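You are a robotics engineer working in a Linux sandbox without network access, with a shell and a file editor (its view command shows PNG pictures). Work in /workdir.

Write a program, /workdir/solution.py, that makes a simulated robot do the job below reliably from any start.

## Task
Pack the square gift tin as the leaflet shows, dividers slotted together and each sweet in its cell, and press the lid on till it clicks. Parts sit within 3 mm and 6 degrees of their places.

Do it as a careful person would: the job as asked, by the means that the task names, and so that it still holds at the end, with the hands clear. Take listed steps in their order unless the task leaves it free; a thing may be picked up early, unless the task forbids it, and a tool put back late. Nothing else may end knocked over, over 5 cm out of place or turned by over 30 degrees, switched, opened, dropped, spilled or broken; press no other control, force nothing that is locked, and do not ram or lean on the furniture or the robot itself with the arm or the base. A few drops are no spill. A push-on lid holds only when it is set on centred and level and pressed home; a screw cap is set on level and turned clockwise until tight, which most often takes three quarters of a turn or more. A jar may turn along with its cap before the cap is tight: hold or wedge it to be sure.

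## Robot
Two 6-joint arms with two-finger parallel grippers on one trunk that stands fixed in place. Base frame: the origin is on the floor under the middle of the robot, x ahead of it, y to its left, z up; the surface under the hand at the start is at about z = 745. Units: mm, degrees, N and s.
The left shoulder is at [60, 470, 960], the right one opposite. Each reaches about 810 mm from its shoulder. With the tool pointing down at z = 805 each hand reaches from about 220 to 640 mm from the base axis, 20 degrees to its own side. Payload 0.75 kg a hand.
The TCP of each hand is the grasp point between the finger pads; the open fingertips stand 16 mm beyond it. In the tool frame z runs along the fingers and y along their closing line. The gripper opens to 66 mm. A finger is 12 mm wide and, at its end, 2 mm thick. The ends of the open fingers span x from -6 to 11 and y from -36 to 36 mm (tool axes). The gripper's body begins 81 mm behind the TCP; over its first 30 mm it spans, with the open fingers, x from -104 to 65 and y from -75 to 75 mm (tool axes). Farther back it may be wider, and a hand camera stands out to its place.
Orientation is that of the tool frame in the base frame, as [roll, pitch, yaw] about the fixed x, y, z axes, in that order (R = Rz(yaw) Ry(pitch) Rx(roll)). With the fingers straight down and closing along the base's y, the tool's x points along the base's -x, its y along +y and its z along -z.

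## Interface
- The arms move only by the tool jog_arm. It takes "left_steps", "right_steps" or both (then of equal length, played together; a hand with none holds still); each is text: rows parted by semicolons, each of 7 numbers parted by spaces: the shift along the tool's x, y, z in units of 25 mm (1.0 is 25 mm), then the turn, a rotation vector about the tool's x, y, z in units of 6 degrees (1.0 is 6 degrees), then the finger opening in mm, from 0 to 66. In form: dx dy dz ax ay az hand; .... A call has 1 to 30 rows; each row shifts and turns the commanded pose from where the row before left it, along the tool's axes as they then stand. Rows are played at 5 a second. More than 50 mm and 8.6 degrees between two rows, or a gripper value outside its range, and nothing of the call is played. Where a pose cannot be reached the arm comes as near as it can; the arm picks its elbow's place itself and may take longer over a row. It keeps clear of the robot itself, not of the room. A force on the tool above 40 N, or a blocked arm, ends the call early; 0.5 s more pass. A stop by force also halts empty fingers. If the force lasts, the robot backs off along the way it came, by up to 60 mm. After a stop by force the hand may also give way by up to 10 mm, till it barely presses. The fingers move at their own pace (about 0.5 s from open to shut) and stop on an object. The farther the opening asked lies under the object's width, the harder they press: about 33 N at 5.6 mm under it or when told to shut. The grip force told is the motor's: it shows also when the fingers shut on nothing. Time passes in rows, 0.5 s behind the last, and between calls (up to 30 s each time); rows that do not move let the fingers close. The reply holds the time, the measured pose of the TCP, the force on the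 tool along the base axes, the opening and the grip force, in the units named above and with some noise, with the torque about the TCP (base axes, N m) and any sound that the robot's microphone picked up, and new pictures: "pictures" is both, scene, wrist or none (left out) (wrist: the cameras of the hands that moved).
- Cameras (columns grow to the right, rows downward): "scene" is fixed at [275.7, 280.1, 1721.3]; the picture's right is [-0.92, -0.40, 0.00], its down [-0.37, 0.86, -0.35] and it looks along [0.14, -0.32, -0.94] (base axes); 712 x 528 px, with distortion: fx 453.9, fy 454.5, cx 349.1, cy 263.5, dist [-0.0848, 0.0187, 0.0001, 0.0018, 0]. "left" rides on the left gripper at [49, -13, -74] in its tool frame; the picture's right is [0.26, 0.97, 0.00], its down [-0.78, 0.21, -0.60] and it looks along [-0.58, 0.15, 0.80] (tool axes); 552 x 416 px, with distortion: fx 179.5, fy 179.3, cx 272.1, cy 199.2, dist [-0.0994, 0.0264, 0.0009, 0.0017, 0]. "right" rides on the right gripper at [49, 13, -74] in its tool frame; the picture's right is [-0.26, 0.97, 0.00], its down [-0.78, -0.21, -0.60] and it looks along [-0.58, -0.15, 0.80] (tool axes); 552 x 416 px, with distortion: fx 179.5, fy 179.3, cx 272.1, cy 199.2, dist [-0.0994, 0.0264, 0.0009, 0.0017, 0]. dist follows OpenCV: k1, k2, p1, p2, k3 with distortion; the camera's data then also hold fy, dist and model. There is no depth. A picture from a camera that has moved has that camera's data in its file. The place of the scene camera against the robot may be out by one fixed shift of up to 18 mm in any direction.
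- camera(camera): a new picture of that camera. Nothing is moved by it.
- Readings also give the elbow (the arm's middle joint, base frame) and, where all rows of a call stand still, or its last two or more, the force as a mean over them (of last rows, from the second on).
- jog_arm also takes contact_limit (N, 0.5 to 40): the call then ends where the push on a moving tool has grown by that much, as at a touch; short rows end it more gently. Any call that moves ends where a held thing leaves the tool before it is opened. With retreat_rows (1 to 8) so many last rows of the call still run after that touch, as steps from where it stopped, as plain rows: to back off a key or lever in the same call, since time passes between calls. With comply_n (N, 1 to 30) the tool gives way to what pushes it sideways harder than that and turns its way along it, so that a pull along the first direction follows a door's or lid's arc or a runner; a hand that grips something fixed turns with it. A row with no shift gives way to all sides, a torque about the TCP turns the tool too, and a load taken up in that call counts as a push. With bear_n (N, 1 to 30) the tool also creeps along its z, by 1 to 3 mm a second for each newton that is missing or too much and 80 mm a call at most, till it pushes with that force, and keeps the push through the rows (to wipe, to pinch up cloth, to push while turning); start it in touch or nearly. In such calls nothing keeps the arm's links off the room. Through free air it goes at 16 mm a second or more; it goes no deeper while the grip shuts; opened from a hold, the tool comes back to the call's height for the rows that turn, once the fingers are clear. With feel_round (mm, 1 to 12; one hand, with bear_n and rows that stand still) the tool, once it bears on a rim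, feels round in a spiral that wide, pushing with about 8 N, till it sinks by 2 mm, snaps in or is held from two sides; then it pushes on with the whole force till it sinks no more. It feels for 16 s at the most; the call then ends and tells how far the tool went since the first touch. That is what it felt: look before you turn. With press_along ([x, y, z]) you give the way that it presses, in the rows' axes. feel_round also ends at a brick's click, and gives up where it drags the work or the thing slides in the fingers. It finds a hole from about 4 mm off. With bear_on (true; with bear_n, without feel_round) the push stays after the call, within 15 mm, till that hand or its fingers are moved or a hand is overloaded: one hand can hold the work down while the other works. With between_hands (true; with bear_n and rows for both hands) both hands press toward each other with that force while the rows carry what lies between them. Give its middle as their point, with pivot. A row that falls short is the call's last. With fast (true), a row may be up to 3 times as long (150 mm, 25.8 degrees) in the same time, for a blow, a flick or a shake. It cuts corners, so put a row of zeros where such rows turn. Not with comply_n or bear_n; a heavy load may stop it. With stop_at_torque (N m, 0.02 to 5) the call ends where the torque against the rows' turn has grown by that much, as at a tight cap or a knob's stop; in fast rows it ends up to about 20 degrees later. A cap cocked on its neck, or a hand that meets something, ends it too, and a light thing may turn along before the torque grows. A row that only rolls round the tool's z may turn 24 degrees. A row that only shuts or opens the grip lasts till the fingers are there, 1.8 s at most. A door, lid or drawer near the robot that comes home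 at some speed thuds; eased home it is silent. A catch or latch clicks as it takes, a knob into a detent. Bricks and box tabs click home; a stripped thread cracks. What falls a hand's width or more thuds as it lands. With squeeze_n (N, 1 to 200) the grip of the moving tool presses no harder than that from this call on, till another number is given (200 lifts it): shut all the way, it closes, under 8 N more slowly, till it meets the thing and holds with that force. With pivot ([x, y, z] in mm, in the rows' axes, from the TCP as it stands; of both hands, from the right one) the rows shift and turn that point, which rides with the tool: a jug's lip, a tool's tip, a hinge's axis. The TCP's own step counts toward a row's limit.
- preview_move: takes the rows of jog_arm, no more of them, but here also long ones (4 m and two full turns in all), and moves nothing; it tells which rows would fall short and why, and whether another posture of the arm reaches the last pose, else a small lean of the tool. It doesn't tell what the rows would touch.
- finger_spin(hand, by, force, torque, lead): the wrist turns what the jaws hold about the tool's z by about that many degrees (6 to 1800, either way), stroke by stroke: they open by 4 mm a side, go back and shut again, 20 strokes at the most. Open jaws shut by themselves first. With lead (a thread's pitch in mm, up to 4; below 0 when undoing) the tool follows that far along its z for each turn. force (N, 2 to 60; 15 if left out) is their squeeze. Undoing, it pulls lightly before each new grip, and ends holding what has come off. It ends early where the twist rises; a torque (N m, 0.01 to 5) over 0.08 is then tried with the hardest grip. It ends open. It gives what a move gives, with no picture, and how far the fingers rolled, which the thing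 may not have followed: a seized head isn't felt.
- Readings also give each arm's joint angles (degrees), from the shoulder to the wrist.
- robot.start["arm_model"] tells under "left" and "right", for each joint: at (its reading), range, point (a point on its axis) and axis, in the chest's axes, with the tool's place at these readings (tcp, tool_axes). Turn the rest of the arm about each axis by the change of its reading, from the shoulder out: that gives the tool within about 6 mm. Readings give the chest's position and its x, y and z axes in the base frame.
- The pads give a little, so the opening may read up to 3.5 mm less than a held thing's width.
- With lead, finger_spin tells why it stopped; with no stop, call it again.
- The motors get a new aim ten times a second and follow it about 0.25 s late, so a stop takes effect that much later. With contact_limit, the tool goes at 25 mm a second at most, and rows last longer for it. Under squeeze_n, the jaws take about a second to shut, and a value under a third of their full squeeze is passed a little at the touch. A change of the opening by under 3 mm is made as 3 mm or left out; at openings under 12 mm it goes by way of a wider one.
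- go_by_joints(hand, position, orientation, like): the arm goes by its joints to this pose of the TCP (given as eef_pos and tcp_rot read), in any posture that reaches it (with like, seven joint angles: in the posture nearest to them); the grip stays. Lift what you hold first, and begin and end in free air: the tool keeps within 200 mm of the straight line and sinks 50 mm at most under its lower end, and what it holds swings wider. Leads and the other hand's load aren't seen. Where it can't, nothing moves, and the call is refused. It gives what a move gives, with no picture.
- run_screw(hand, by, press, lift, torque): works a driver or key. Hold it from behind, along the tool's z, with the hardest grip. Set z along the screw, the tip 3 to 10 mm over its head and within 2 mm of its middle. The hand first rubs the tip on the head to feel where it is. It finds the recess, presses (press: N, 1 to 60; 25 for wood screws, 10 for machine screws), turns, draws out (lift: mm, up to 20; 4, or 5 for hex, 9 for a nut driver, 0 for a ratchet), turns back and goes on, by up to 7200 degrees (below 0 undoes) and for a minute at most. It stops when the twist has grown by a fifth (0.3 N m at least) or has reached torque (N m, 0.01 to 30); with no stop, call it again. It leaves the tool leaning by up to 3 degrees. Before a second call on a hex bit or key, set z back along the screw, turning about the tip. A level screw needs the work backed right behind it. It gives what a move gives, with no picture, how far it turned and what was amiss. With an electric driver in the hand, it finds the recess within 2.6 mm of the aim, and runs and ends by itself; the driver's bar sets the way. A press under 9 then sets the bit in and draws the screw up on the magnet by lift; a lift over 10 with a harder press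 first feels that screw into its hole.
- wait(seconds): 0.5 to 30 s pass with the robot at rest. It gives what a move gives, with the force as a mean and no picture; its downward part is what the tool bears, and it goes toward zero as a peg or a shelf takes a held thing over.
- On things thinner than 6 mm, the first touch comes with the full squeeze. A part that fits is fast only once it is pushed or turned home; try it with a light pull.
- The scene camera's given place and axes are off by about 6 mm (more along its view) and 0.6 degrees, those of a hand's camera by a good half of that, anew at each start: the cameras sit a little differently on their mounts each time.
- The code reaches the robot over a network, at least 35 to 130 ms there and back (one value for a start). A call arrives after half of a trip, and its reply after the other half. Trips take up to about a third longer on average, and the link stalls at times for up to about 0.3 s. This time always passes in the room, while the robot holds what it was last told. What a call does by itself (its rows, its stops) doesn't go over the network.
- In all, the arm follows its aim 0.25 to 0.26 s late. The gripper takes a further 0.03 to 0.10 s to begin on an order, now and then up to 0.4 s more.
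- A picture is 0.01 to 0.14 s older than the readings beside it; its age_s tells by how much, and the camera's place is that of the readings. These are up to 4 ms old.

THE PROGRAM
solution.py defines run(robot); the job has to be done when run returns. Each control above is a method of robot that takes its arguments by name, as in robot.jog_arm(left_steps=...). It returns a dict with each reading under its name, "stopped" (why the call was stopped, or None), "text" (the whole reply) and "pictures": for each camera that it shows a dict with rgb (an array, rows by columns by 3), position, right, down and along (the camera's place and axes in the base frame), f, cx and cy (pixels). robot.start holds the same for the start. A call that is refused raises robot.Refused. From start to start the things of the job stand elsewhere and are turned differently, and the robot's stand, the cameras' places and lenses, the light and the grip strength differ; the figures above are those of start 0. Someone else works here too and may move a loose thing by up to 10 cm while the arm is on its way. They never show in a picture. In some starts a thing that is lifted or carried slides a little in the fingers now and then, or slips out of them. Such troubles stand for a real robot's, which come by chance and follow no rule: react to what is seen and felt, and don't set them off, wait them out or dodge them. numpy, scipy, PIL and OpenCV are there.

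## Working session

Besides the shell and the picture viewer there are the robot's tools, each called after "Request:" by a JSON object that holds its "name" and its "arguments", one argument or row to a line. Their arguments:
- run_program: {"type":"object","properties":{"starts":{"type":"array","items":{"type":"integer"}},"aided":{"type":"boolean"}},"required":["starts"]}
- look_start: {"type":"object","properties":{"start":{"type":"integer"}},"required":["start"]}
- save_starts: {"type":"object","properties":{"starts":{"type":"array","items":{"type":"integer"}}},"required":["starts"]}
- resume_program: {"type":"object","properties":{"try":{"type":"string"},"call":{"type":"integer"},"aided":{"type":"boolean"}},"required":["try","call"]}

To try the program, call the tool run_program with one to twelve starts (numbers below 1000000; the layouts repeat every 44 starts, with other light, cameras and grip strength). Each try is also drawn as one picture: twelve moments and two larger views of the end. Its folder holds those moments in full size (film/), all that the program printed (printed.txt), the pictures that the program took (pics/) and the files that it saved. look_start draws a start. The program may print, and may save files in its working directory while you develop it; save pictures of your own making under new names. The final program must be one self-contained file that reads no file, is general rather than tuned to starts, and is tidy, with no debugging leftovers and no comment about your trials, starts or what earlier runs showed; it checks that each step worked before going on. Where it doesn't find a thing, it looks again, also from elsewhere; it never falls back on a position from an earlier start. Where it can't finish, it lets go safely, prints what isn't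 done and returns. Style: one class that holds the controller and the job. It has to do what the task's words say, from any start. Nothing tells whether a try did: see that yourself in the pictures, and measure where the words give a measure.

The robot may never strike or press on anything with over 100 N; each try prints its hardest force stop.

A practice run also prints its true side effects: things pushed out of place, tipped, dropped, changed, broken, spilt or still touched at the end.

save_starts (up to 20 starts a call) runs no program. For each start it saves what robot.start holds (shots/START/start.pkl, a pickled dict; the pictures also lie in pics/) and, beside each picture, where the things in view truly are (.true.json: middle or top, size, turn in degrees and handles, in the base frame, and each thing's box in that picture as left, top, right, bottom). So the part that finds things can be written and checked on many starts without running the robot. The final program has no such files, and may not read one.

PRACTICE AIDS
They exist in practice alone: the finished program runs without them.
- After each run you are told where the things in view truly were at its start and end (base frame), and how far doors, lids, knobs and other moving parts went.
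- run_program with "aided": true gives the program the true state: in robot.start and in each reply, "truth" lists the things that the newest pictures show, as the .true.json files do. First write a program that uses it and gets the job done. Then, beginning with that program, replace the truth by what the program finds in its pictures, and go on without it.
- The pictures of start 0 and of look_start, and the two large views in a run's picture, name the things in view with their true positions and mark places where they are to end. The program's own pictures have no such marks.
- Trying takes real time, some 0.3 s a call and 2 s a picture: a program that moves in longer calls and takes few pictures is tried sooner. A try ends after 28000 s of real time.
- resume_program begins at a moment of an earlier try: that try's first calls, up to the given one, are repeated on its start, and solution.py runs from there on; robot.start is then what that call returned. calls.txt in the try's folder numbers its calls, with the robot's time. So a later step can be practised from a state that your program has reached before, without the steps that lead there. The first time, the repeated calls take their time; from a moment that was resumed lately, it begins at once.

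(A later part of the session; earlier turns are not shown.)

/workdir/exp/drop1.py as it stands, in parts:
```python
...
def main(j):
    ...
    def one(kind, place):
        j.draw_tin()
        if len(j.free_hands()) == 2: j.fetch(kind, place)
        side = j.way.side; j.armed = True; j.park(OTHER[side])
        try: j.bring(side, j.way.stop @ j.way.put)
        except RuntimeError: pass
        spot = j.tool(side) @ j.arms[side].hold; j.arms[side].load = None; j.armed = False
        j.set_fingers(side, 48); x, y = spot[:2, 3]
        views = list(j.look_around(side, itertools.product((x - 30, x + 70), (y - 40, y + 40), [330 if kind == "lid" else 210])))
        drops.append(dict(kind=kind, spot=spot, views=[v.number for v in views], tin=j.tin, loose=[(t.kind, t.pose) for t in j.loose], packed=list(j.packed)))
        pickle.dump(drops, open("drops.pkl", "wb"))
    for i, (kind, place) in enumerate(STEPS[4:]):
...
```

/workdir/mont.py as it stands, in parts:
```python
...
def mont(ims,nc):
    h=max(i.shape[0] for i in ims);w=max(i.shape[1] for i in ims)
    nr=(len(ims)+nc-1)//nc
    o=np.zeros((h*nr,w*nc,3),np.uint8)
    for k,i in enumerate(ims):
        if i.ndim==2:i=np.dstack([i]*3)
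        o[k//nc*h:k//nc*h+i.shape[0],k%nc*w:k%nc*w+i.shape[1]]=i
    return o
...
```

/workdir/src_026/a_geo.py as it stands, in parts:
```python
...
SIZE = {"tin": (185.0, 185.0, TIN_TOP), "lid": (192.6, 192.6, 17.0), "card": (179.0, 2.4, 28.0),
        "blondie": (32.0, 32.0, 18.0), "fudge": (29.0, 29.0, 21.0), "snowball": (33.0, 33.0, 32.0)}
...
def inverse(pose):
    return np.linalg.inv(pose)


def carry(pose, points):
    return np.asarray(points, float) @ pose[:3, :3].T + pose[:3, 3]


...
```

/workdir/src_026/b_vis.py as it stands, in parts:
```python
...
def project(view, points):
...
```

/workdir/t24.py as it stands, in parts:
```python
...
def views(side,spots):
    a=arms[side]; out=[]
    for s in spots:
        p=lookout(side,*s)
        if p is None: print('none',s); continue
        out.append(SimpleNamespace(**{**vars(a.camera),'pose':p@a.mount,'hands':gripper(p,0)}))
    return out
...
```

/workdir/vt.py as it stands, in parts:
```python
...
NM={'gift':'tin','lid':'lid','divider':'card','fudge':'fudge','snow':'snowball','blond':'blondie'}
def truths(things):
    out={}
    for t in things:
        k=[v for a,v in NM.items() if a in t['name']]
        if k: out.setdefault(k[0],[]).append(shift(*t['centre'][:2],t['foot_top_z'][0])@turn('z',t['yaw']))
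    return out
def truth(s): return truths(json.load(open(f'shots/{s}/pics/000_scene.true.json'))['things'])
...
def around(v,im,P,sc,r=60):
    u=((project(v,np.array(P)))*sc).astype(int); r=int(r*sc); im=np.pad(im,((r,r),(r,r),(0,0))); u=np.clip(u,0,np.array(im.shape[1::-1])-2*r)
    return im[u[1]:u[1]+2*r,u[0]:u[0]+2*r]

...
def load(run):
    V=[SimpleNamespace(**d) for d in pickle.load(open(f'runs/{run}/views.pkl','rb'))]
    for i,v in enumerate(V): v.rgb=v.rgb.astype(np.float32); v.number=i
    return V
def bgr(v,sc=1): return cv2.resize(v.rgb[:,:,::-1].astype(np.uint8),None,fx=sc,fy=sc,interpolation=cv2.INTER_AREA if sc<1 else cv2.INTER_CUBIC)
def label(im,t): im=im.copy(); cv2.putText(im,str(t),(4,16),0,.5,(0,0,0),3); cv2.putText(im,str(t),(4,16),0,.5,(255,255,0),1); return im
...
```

Request:
{"name": "run_program", "arguments": {
  "starts": [1,6,11,15,18,19,20,26,45,50,55,59],
  "aided": true
}}

```text
start 1: the program ran to its end; ended at 1018 s after 566 calls; force stops 0; side effects: none; picture: runs/027_start1/film.png
truly, at the start (base frame, mm): 
truly, at the end (base frame, mm): square gift tin middle [336.0, -3.0, 772.0], turned -90.0 degrees; card divider middle [366.0, -2.0, 763.0], turned -90.0 degrees; card divider middle [306.0, -3.0, 763.0], turned -90.0 degrees; card divider middle [336.0, -32.0, 763.0], turned 1.0 degrees; card divider middle [336.0, 28.0, 763.0], turned 0.0 degrees; pecan fudge square middle [394.0, -63.0, 762.0], turned -91.0 degrees; pecan fudge square middle [319.0, -188.0, 758.0], turned -78.0 degrees; pecan fudge square middle [453.0, -192.0, 764.0], turned -51.0 degrees; pecan fudge square middle [405.0, -332.0, 762.0], turned -126.0 degrees; snowball cookie middle [408.0, -277.0, 765.0],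 turned -75.0 degrees; snowball cookie middle [370.0, -112.0, 761.0], turned -17.0 degrees; snowball cookie middle [275.0, -2.0, 765.0], turned -105.0 degrees; snowball cookie middle [585.0, -348.0, 765.0], turned 156.0 degrees; blondie square middle [335.0, -3.0, 776.0], turned 0.0 degrees; blondie square middle [336.0, -3.0, 758.0], turned 0.0 degrees; square tin lid middle [538.0, 260.0, 767.0], turned -91.0 degrees
#365 DROP fudge
#389 DROP fudge
#412 DROP fudge
#455 DROP snowball
#501 DROP snowball
#523 DROP snowball
#556 DROP lid
calls 566 sim 1018 real 769

start 6: the program ran to its end; ended at 1235 s after 687 calls; force stops 0; side effects: none; picture: runs/027_start6/film.png
truly, at the start (base frame, mm): 
truly, at the end (base frame, mm): square gift tin middle [388.0, 3.0, 772.0], turned 0.0 degrees; card divider middle [387.0, -27.0, 763.0], turned 0.0 degrees; card divider middle [388.0, 33.0, 763.0], turned 0.0 degrees; card divider middle [418.0, 3.0, 763.0], turned -91.0 degrees; card divider middle [358.0, 2.0, 763.0], turned -92.0 degrees; pecan fudge square middle [367.0, -104.0, 758.0], turned -180.0 degrees; pecan fudge square middle [333.0, -109.0, 759.0], turned 121.0 degrees; pecan fudge square middle [452.0, -175.0, 763.0], turned -98.0 degrees; pecan fudge square middle [447.0, -57.0, 762.0], turned -1.0 degrees; snowball cookie middle [420.0, -227.0, 765.0], turned -92.0 degrees; snowball cookie middle [388.0, -56.0, 765.0], turned -10.0 degrees; snowball cookie middle [502.0, -158.0, 765.0], turned -94.0 degrees; snowball cookie middle [462.0, -264.0, 765.0], turned -92.0 degrees; blondie square middle [426.0, -268.0, 758.0], turned -81.0 degrees; blondie square middle [387.0, 4.0, 758.0], turned 0.0 degrees; square tin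 lid middle [508.0, 145.0, 798.0], turned -80.0 degrees
#373 DROP blondie
#411 DROP fudge
#465 DROP fudge
#495 DROP fudge
#517 DROP snowball
#535 the snowball is not where it was
#545 the tin is not where it was
#594 DROP snowball
#618 DROP snowball
#677 DROP lid
calls 687 sim 1234 real 909

start 11: the program ran to its end; ended at 1150 s after 650 calls; force stops 0; side effects: none; picture: runs/027_start11/film.png
truly, at the start (base frame, mm): 
truly, at the end (base frame, mm): square gift tin middle [376.0, 17.0, 772.0], turned -88.0 degrees; card divider middle [346.0, 15.0, 763.0], turned -88.0 degrees; card divider middle [405.0, 17.0, 763.0], turned -88.0 degrees; card divider middle [377.0, -13.0, 763.0], turned 3.0 degrees; card divider middle [375.0, 46.0, 763.0], turned 1.0 degrees; pecan fudge square middle [427.0, -200.0, 762.0], turned -91.0 degrees; pecan fudge square middle [317.0, -45.0, 762.0], turned -88.0 degrees; pecan fudge square middle [545.0, -203.0, 762.0], turned -77.0 degrees; pecan fudge square middle [432.0, 79.0, 762.0], turned 93.0 degrees; snowball cookie middle [443.0, -238.0, 765.0], turned -82.0 degrees; snowball cookie middle [479.0, -212.0, 765.0], turned -67.0 degrees; snowball cookie middle [317.0, 14.0, 765.0], turned -118.0 degrees; snowball cookie middle [373.0, 76.0, 765.0], turned -36.0 degrees; blondie square middle [371.0, -44.0, 758.0], turned -154.0 degrees; blondie square middle [436.0, -51.0, 765.0], turned 36.0 degrees; square tin lid middle [485.0, 216.0, 777.0], turned -92.0 degrees
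#336 DROP blondie
#362 DROP blondie
#405 DROP fudge
#506 DROP fudge
#579 DROP snowball
#603 DROP snowball
#639 DROP lid
calls 650 sim 1150 real 890

start 15: the program ran to its end; ended at 1046 s after 600 calls; force stops 0; side effects: none; picture: runs/027_start15/film.png
truly, at the start (base frame, mm): 
truly, at the end (base frame, mm): square gift tin middle [330.0, -2.0, 772.0], turned 180.0 degrees; card divider middle [331.0, 28.0, 763.0], turned 0.0 degrees; card divider middle [329.0, -32.0, 763.0], turned 0.0 degrees; card divider middle [300.0, -2.0, 763.0], turned -92.0 degrees; card divider middle [360.0, -2.0, 763.0], turned -92.0 degrees; pecan fudge square middle [388.0, -63.0, 762.0], turned -1.0 degrees; pecan fudge square middle [457.0, -75.0, 759.0], turned -143.0 degrees; pecan fudge square middle [399.0, -166.0, 762.0], turned -101.0 degrees; pecan fudge square middle [362.0, -108.0, 784.0], turned 180.0 degrees; snowball cookie middle [348.0, -165.0, 765.0], turned -83.0 degrees; snowball cookie middle [398.0, -15.0, 765.0], turned -127.0 degrees; snowball cookie middle [437.0, -173.0, 765.0], turned -87.0 degrees; snowball cookie middle [270.0, -1.0, 765.0], turned -106.0 degrees; blondie square middle [366.0, -118.0, 761.0], turned -23.0 degrees; blondie square middle [515.0, -202.0, 758.0], turned -98.0 degrees; square tin lid middle [529.0, 173.0, 767.0], turned -177.0 degrees
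#65 the tin is not where it was
#326 DROP blondie
#349 DROP blondie
#387 DROP fudge
#410 DROP fudge
#461 DROP fudge
#509 DROP snowball
#531 DROP snowball
#553 DROP snowball
#590 DROP lid
calls 600 sim 1046 real 775

start 18: the program ran to its end; ended at 1040 s after 595 calls; force stops 0; side effects: none; picture: runs/027_start18/film.png
truly, at the start (base frame, mm): 
truly, at the end (base frame, mm): square gift tin middle [379.0, 18.0, 772.0], turned 1.0 degrees; card divider middle [380.0, -12.0, 763.0], turned 1.0 degrees; card divider middle [380.0, 48.0, 763.0], turned 1.0 degrees; card divider middle [410.0, 18.0, 763.0], turned -90.0 degrees; card divider middle [350.0, 18.0, 763.0], turned -90.0 degrees; pecan fudge square middle [364.0, -139.0, 759.0], turned -49.0 degrees; pecan fudge square middle [454.0, -302.0, 761.0], turned -86.0 degrees; pecan fudge square middle [399.0, -73.0, 812.0], turned -86.0 degrees; pecan fudge square middle [567.0, -316.0, 762.0], turned -90.0 degrees; snowball cookie middle [436.0, -272.0, 765.0], turned -87.0 degrees; snowball cookie middle [386.0, -106.0, 761.0], turned -94.0 degrees; snowball cookie middle [467.0, -238.0, 797.0], turned -92.0 degrees; snowball cookie middle [438.0, 19.0, 765.0], turned -75.0 degrees; blondie square middle [468.0, -243.0, 765.0], turned -68.0 degrees; blondie square middle [475.0, -111.0, 754.0], turned -51.0 degrees; square tin lid middle [452.0, 124.0, 807.0], turned -89.0 degrees
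#315 DROP blondie
#339 DROP blondie
#378 DROP fudge
#400 DROP fudge
#422 DROP fudge
#448 DROP fudge
#499 DROP snowball
#523 DROP snowball
#585 DROP lid
calls 595 sim 1040 real 807

start 19: the program ran to its end; ended at 1098 s after 617 calls; force stops 0; side effects: none; picture: runs/027_start19/film.png
truly, at the start (base frame, mm): 
truly, at the end (base frame, mm): square gift tin middle [320.0, 61.0, 772.0], turned -90.0 degrees; card divider middle [290.0, 61.0, 763.0], turned -90.0 degrees; card divider middle [350.0, 60.0, 763.0], turned -90.0 degrees; card divider middle [319.0, 31.0, 763.0], turned 0.0 degrees; card divider middle [320.0, 91.0, 763.0], turned 1.0 degrees; pecan fudge square middle [298.0, -50.0, 758.0], turned -89.0 degrees; pecan fudge square middle [378.0, 0.0, 762.0], turned -91.0 degrees; pecan fudge square middle [259.0, 120.0, 762.0], turned -90.0 degrees; pecan fudge square middle [353.0, -85.0, 767.0], turned 132.0 degrees; snowball cookie middle [378.0, 61.0, 765.0], turned -104.0 degrees; snowball cookie middle [362.0, -48.0, 784.0], turned -43.0 degrees; snowball cookie middle [331.0, -52.0, 761.0], turned -102.0 degrees; snowball cookie middle [431.0, -35.0, 760.0], turned 61.0 degrees; blondie square middle [371.0, -56.0, 761.0], turned -32.0 degrees; blondie square middle [314.0, 57.0, 765.0], turned 177.0 degrees; square tin lid middle [583.0, 454.0, 767.0], turned -41.0 degrees
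#298 DROP blondie
#321 DROP blondie
#351 the fudge is not where it was
#427 DROP fudge
#450 DROP fudge
#492 DROP snowball
#515 DROP snowball
#537 DROP snowball
#607 DROP lid
calls 617 sim 1098 real 873

start 20: the program ran to its end; ended at 1099 s after 648 calls; force stops 0; side effects: sw fudge2 broken; sw snow6 broken; picture: runs/027_start20/film.png
truly, at the start (base frame, mm): 
truly, at the end (base frame, mm): square gift tin middle [333.0, -1.0, 772.0], turned -178.0 degrees; card divider middle [333.0, 29.0, 763.0], turned 2.0 degrees; card divider middle [334.0, -31.0, 763.0], turned 2.0 degrees; card divider middle [303.0, -2.0, 763.0], turned -90.0 degrees; card divider middle [363.0, 0.0, 763.0], turned -90.0 degrees; pecan fudge square middle [389.0, -12.0, 763.0], turned 1.0 degrees; pecan fudge square middle [395.0, -59.0, 762.0], turned 2.0 degrees; pecan fudge square middle [412.0, -226.0, 759.0], turned -85.0 degrees; pecan fudge square middle [406.0, -375.0, 763.0], turned 67.0 degrees; snowball cookie middle [383.0, -138.0, 761.0], turned -58.0 degrees; snowball cookie middle [404.0, -257.0, 765.0], turned -84.0 degrees; snowball cookie middle [354.0, -254.0, 762.0], turned 97.0 degrees; snowball cookie middle [503.0, -326.0, 765.0], turned -85.0 degrees; blondie square middle [307.0, -130.0, 761.0], turned -135.0 degrees; blondie square middle [416.0, -126.0, 754.0], turned -54.0 degrees; square tin lid middle [481.0, 199.0, 775.0], turned 145.0 degrees
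#310 the blondie is not where it was
#339 DROP blondie
#362 DROP blondie
#400 DROP fudge
#426 DROP fudge
#496 DROP fudge
#520 DROP snowball
#545 DROP snowball
#575 DROP snowball
#604 DROP snowball
#638 DROP lid
calls 648 sim 1099 real 846

start 26: the program ran to its end; ended at 1032 s after 606 calls; force stops 0; side effects: none; picture: runs/027_start26/film.png
truly, at the start (base frame, mm): 
truly, at the end (base frame, mm): square gift tin middle [353.0, 0.0, 772.0], turned -89.0 degrees; card divider middle [323.0, -1.0, 763.0], turned -89.0 degrees; card divider middle [383.0, 0.0, 763.0], turned -89.0 degrees; card divider middle [353.0, 29.0, 763.0], turned 1.0 degrees; card divider middle [354.0, -31.0, 763.0], turned 1.0 degrees; pecan fudge square middle [400.0, -257.0, 762.0], turned -107.0 degrees; pecan fudge square middle [445.0, -360.0, 762.0], turned -98.0 degrees; pecan fudge square middle [292.0, 58.0, 762.0], turned -89.0 degrees; pecan fudge square middle [542.0, -293.0, 762.0], turned -97.0 degrees; snowball cookie middle [413.0, 1.0, 765.0], turned -130.0 degrees; snowball cookie middle [383.0, -112.0, 761.0], turned -27.0 degrees; snowball cookie middle [292.0, -1.0, 765.0], turned -134.0 degrees; snowball cookie middle [469.0, -280.0, 765.0], turned -167.0 degrees; blondie square middle [386.0, -368.0, 758.0], turned -91.0 degrees; blondie square middle [492.0, -304.0, 758.0], turned -148.0 degrees; square tin lid middle [425.0, 118.0, 805.0], turned -89.0 degrees
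#304 DROP blondie
#326 DROP blondie
#385 DROP fudge
#427 DROP fudge
#450 DROP snowball
#495 the snowball is not where it was
#542 DROP snowball
#596 DROP lid
calls 606 sim 1032 real 803

start 45: the program ran to its end; ended at 1390 s after 846 calls; force stops 0; side effects: none; picture: runs/027_start45/film.png
truly, at the start (base frame, mm): 
truly, at the end (base frame, mm): square gift tin middle [329.0, -5.0, 772.0], turned -90.0 degrees; card divider middle [359.0, -5.0, 763.0], turned -90.0 degrees; card divider middle [299.0, -4.0, 763.0], turned -90.0 degrees; card divider middle [329.0, -35.0, 763.0], turned -2.0 degrees; card divider middle [329.0, 26.0, 763.0], turned -1.0 degrees; pecan fudge square middle [379.0, -188.0, 758.0], turned -71.0 degrees; pecan fudge square middle [270.0, -63.0, 762.0], turned -90.0 degrees; pecan fudge square middle [373.0, 2.0, 763.0], turned 84.0 degrees; pecan fudge square middle [415.0, -242.0, 765.0], turned -83.0 degrees; snowball cookie middle [403.0, -9.0, 765.0], turned -93.0 degrees; snowball cookie middle [385.0, -25.0, 789.0], turned -70.0 degrees; snowball cookie middle [359.0, -155.0, 760.0], turned 88.0 degrees; snowball cookie middle [446.0, -119.0, 761.0], turned -31.0 degrees; blondie square middle [379.0, -318.0, 758.0], turned 148.0 degrees; blondie square middle [423.0, -166.0, 754.0], turned -67.0 degrees; square tin lid middle [442.0, 258.0, 777.0], turned -91.0 degrees
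#310 DROP blondie
#334 DROP blondie
#373 DROP fudge
#401 DROP fudge
#446 DROP fudge
#470 DROP snowball
#496 DROP snowball
#519 DROP snowball
#562 the snowball is not in its cell
#631 the snowball is not in its cell
#668 no fitting snowball is within reach
#704 no fitting snowball is within reach
#740 no fitting snowball is within reach
#776 no fitting snowball is within reach
gave up snowball no fitting snowball is within reach
#836 DROP lid
calls 846 sim 1390 real 1159

start 50: the program ran to its end; ended at 1034 s after 594 calls; force stops 0; side effects: none; picture: runs/027_start50/film.png
truly, at the start (base frame, mm): 
truly, at the end (base frame, mm): square gift tin middle [370.0, 16.0, 772.0], turned 2.0 degrees; card divider middle [369.0, 45.0, 763.0], turned 2.0 degrees; card divider middle [371.0, -15.0, 763.0], turned 2.0 degrees; card divider middle [341.0, 14.0, 763.0], turned -88.0 degrees; card divider middle [400.0, 16.0, 763.0], turned -88.0 degrees; pecan fudge square middle [396.0, -135.0, 768.0], turned -74.0 degrees; pecan fudge square middle [318.0, -112.0, 758.0], turned 161.0 degrees; pecan fudge square middle [551.0, -173.0, 762.0], turned -86.0 degrees; pecan fudge square middle [516.0, -184.0, 762.0], turned -60.0 degrees; snowball cookie middle [386.0, -106.0, 760.0], turned 13.0 degrees; snowball cookie middle [304.0, -37.0, 765.0], turned -73.0 degrees; snowball cookie middle [475.0, -236.0, 765.0], turned -103.0 degrees; snowball cookie middle [508.0, -164.0, 786.0], turned -90.0 degrees; blondie square middle [448.0, -267.0, 765.0], turned -70.0 degrees; blondie square middle [488.0, -151.0, 761.0], turned -75.0 degrees; square tin lid middle [505.0, 158.0, 797.0], turned -79.0 degrees
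#66 the tin is not where it was
#325 DROP blondie
#351 DROP blondie
#389 DROP fudge
#412 DROP fudge
#436 DROP fudge
#458 DROP fudge
#481 DROP snowball
#504 DROP snowball
#527 DROP snowball
#551 DROP snowball
#584 DROP lid
calls 594 sim 1034 real 808

start 55: the program ran to its end; ended at 1060 s after 623 calls; force stops 0; side effects: none; picture: runs/027_start55/film.png
truly, at the start (base frame, mm): 
truly, at the end (base frame, mm): square gift tin middle [373.0, 16.0, 772.0], turned -89.0 degrees; card divider middle [404.0, 16.0, 763.0], turned -89.0 degrees; card divider middle [344.0, 16.0, 763.0], turned -89.0 degrees; card divider middle [373.0, 46.0, 763.0], turned 0.0 degrees; card divider middle [374.0, -15.0, 763.0], turned 0.0 degrees; pecan fudge square middle [442.0, -115.0, 759.0], turned 95.0 degrees; pecan fudge square middle [362.0, -109.0, 758.0], turned -86.0 degrees; pecan fudge square middle [311.0, 75.0, 762.0], turned -89.0 degrees; pecan fudge square middle [455.0, -301.0, 762.0], turned -117.0 degrees; snowball cookie middle [435.0, 17.0, 765.0], turned -81.0 degrees; snowball cookie middle [385.0, -151.0, 761.0], turned -63.0 degrees; snowball cookie middle [533.0, -264.0, 765.0], turned -94.0 degrees; snowball cookie middle [575.0, -297.0, 765.0], turned -87.0 degrees; blondie square middle [465.0, -268.0, 765.0], turned -79.0 degrees; blondie square middle [423.0, -57.0, 765.0], turned 176.0 degrees; square tin lid middle [487.0, 250.0, 775.0], turned -92.0 degrees
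#301 the tin is not where it was
#331 DROP blondie
#357 DROP blondie
#422 DROP fudge
#445 DROP fudge
#468 DROP fudge
#491 DROP snowball
#514 DROP snowball
#536 DROP snowball
#612 DROP lid
calls 623 sim 1060 real 842

start 59: the program ran to its end; ended at 1388 s after 866 calls; force stops 0; side effects: sw blondie9 broken; picture: runs/027_start59/film.png
truly, at the start (base frame, mm): 
truly, at the end (base frame, mm): square gift tin middle [339.0, -14.0, 772.0], turned -180.0 degrees; card divider middle [340.0, -45.0, 763.0], turned 0.0 degrees; card divider middle [339.0, 15.0, 763.0], turned 0.0 degrees; card divider middle [370.0, -14.0, 763.0], turned -88.0 degrees; card divider middle [310.0, -15.0, 763.0], turned -88.0 degrees; pecan fudge square middle [357.0, -168.0, 763.0], turned 47.0 degrees; pecan fudge square middle [400.0, 43.0, 762.0], turned -1.0 degrees; pecan fudge square middle [310.0, -120.0, 761.0], turned -91.0 degrees; pecan fudge square middle [379.0, -122.0, 759.0], turned 173.0 degrees; snowball cookie middle [310.0, -241.0, 765.0], turned -87.0 degrees; snowball cookie middle [391.0, -215.0, 764.0], turned -69.0 degrees; snowball cookie middle [408.0, -242.0, 765.0], turned -93.0 degrees; blondie square middle [336.0, -218.0, 758.0], turned -72.0 degrees; blondie square middle [432.0, -194.0, 758.0], turned -120.0 degrees; square tin lid middle [644.0, 294.0, 767.0], turned -175.0 degrees; lollipop middle [547.0, 562.0, 781.0], turned -90.0 degrees
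#318 DROP blondie
#342 DROP blondie
#381 DROP fudge
#399 the fudge is not where it was
#461 the fudge is not where it was
#527 the fudge is not where it was
#589 DROP fudge
#611 DROP fudge
#655 DROP snowball
#682 DROP snowball
#712 DROP snowball
#730 the snowball is not where it was
#788 DROP snowball
#809 the tin is not where it was
#855 DROP lid
calls 866 sim 1388 real 1090
```

```bash
cd /workdir
cat > /tmp/dr.py <<'E'
from vt import *
import glob,collections
D=[]; C=collections.Counter()
for r in sorted(glob.glob('runs/027*/drops.pkl')):
    run=r.split('/')[1]; V=pickle.load(open('runs/%s/views.pkl'%run,'rb'))
    for d in pickle.load(open(r,'rb')):
        key=[a for a,b in NM.items() if b==d['kind']][0]
        old=[t for v in V[:d['views'][0]] for t in v['truth'] or [] if key in t['name']]
        new=[t for i in d['views'] for t in V[i]['truth'] if key in t['name']]
        mv=[t for t in new if all(np.linalg.norm(np.subtract(t['centre'],o['centre']))>2 for o in old)] or new
        if not mv: print('none',run,d['kind']); continue
        t=min(mv,key=lambda t:np.linalg.norm(t['centre'][:2]-d['spot'][:2,3]))
        d.update(run=run,true=t,views=[V[i] for i in d['views']]); D.append(d)
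        ins=np.abs(carry(inverse(d['tin']),t['centre'])[:2]).max()<92
        where='tin' if ins else 'table' if t['foot_top_z'][0]<747.5 else 'tray'
        if t['foot_top_z'][0]>757: where+='-high'
        tl=t['tilt']; cls='up' if tl<8 else 'lean' if tl<60 else 'side' if tl<125 else 'over'
        d['cls']=(where,cls); d['dist']=np.linalg.norm(t['centre'][:2]-d['spot'][:2,3]); C[d['kind'],cls]+=1; C[where,]+=d['kind']!='lid'
pickle.dump(D,open('drops.pkl','wb'))
print(sorted(C.items())); print(np.percentile([d['dist'] for d in D],[50,90,100]))
for k in SIZE: print(k,sorted(d['true']['tilt'] for d in D if d['kind']==k))
ims=[]
for i,d in enumerate(D):
    if d['cls'][1]!='up' and d['kind']!='lid':
        v=SimpleNamespace(**d['views'][-1]); ims.append(label(around(v,bgr(v,2),d['true']['centre'],2,40),'%d %s %d'%(i,d['cls'][0],d['true']['tilt'])))
cv2.imwrite('v/a.png',mont(ims,8))
E
PYTHONPATH=.:$PYTHONPATH python /tmp/dr.py
```

```text
[(('blondie', 'lean'), 3), (('blondie', 'over'), 2), (('blondie', 'side'), 7), (('blondie', 'up'), 9), (('fudge', 'lean'), 2), (('fudge', 'over'), 2), (('fudge', 'side'), 12), (('fudge', 'up'), 20), (('lid', 'lean'), 4), (('lid', 'up'), 8), (('snowball', 'lean'), 2), (('snowball', 'over'), 1), (('snowball', 'side'), 8), (('snowball', 'up'), 26), (('table',), 30), (('tin',), 9), (('tin-high',), 1), (('tray',), 48), (('tray-high',), 6)]
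[ 65.99  89.74 149.24]
tin []
lid [0, 0, 0, 0, 4, 5, 5, 5, 14, 14, 15, 20]
card []
blondie [0, 0, 0, 0, 0, 0, 0, 0, 0, 12, 19, 21, 90, 90, 90, 90, 90, 90, 90, 180, 180]
fudge [0, 0, 0, 0, 0, 0, 0, 0, 0, 0, 0, 0, 0, 0, 0, 0, 0, 0, 0, 0, 13, 24, 82, 89, 90, 90, 90, 90, 90, 90, 90, 90, 90, 90, 169, 169]
snowball [0, 0, 0, 0, 0, 0, 0, 0, 0, 0, 0, 0, 0, 0, 0, 0, 0, 0, 0, 0, 0, 0, 0, 0, 0, 1, 19, 41, 77, 77, 77, 77, 77, 115, 119, 119, 150]
```

View /workdir/v/a.png

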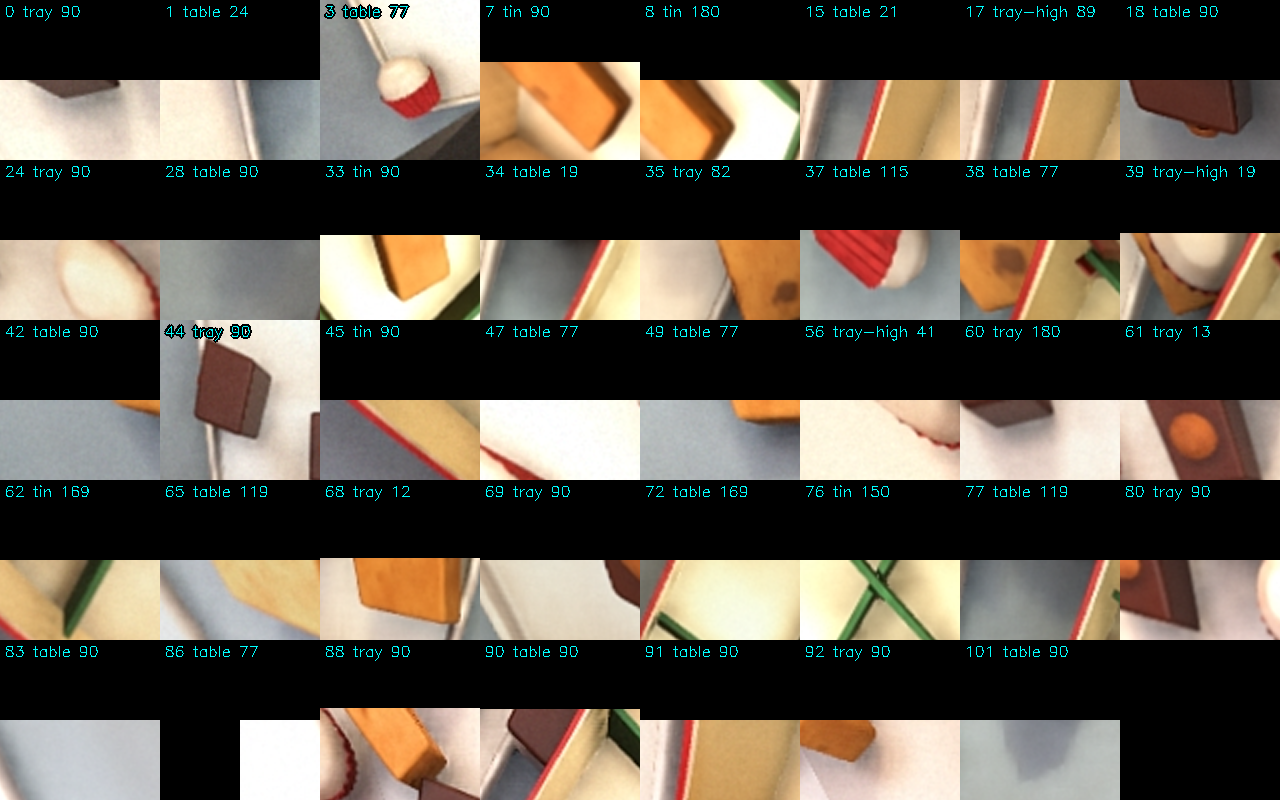

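```bash
cd /workdir && cat > /tmp/dr2.py <<'E'
from vt import *
D=pickle.load(open('drops.pkl','rb')); ims=[]
for i,d in enumerate(D):
    if d['cls'][1]!='up' and d['kind']!='lid':
        v=min((SimpleNamespace(**v) for v in d['views']),key=lambda v:np.linalg.norm(project(v,np.array(d['true']['centre']))-(276,130)))
        ims.append(label(around(v,bgr(v,2),d['true']['centre'],2,40),'%d %s %d'%(i,d['cls'][0],d['true']['tilt'])))
cv2.imwrite('v/a.png',mont(ims,8))
E
PYTHONPATH=.:$PYTHONPATH python /tmp/dr2.py
```

```text
(no output)
```

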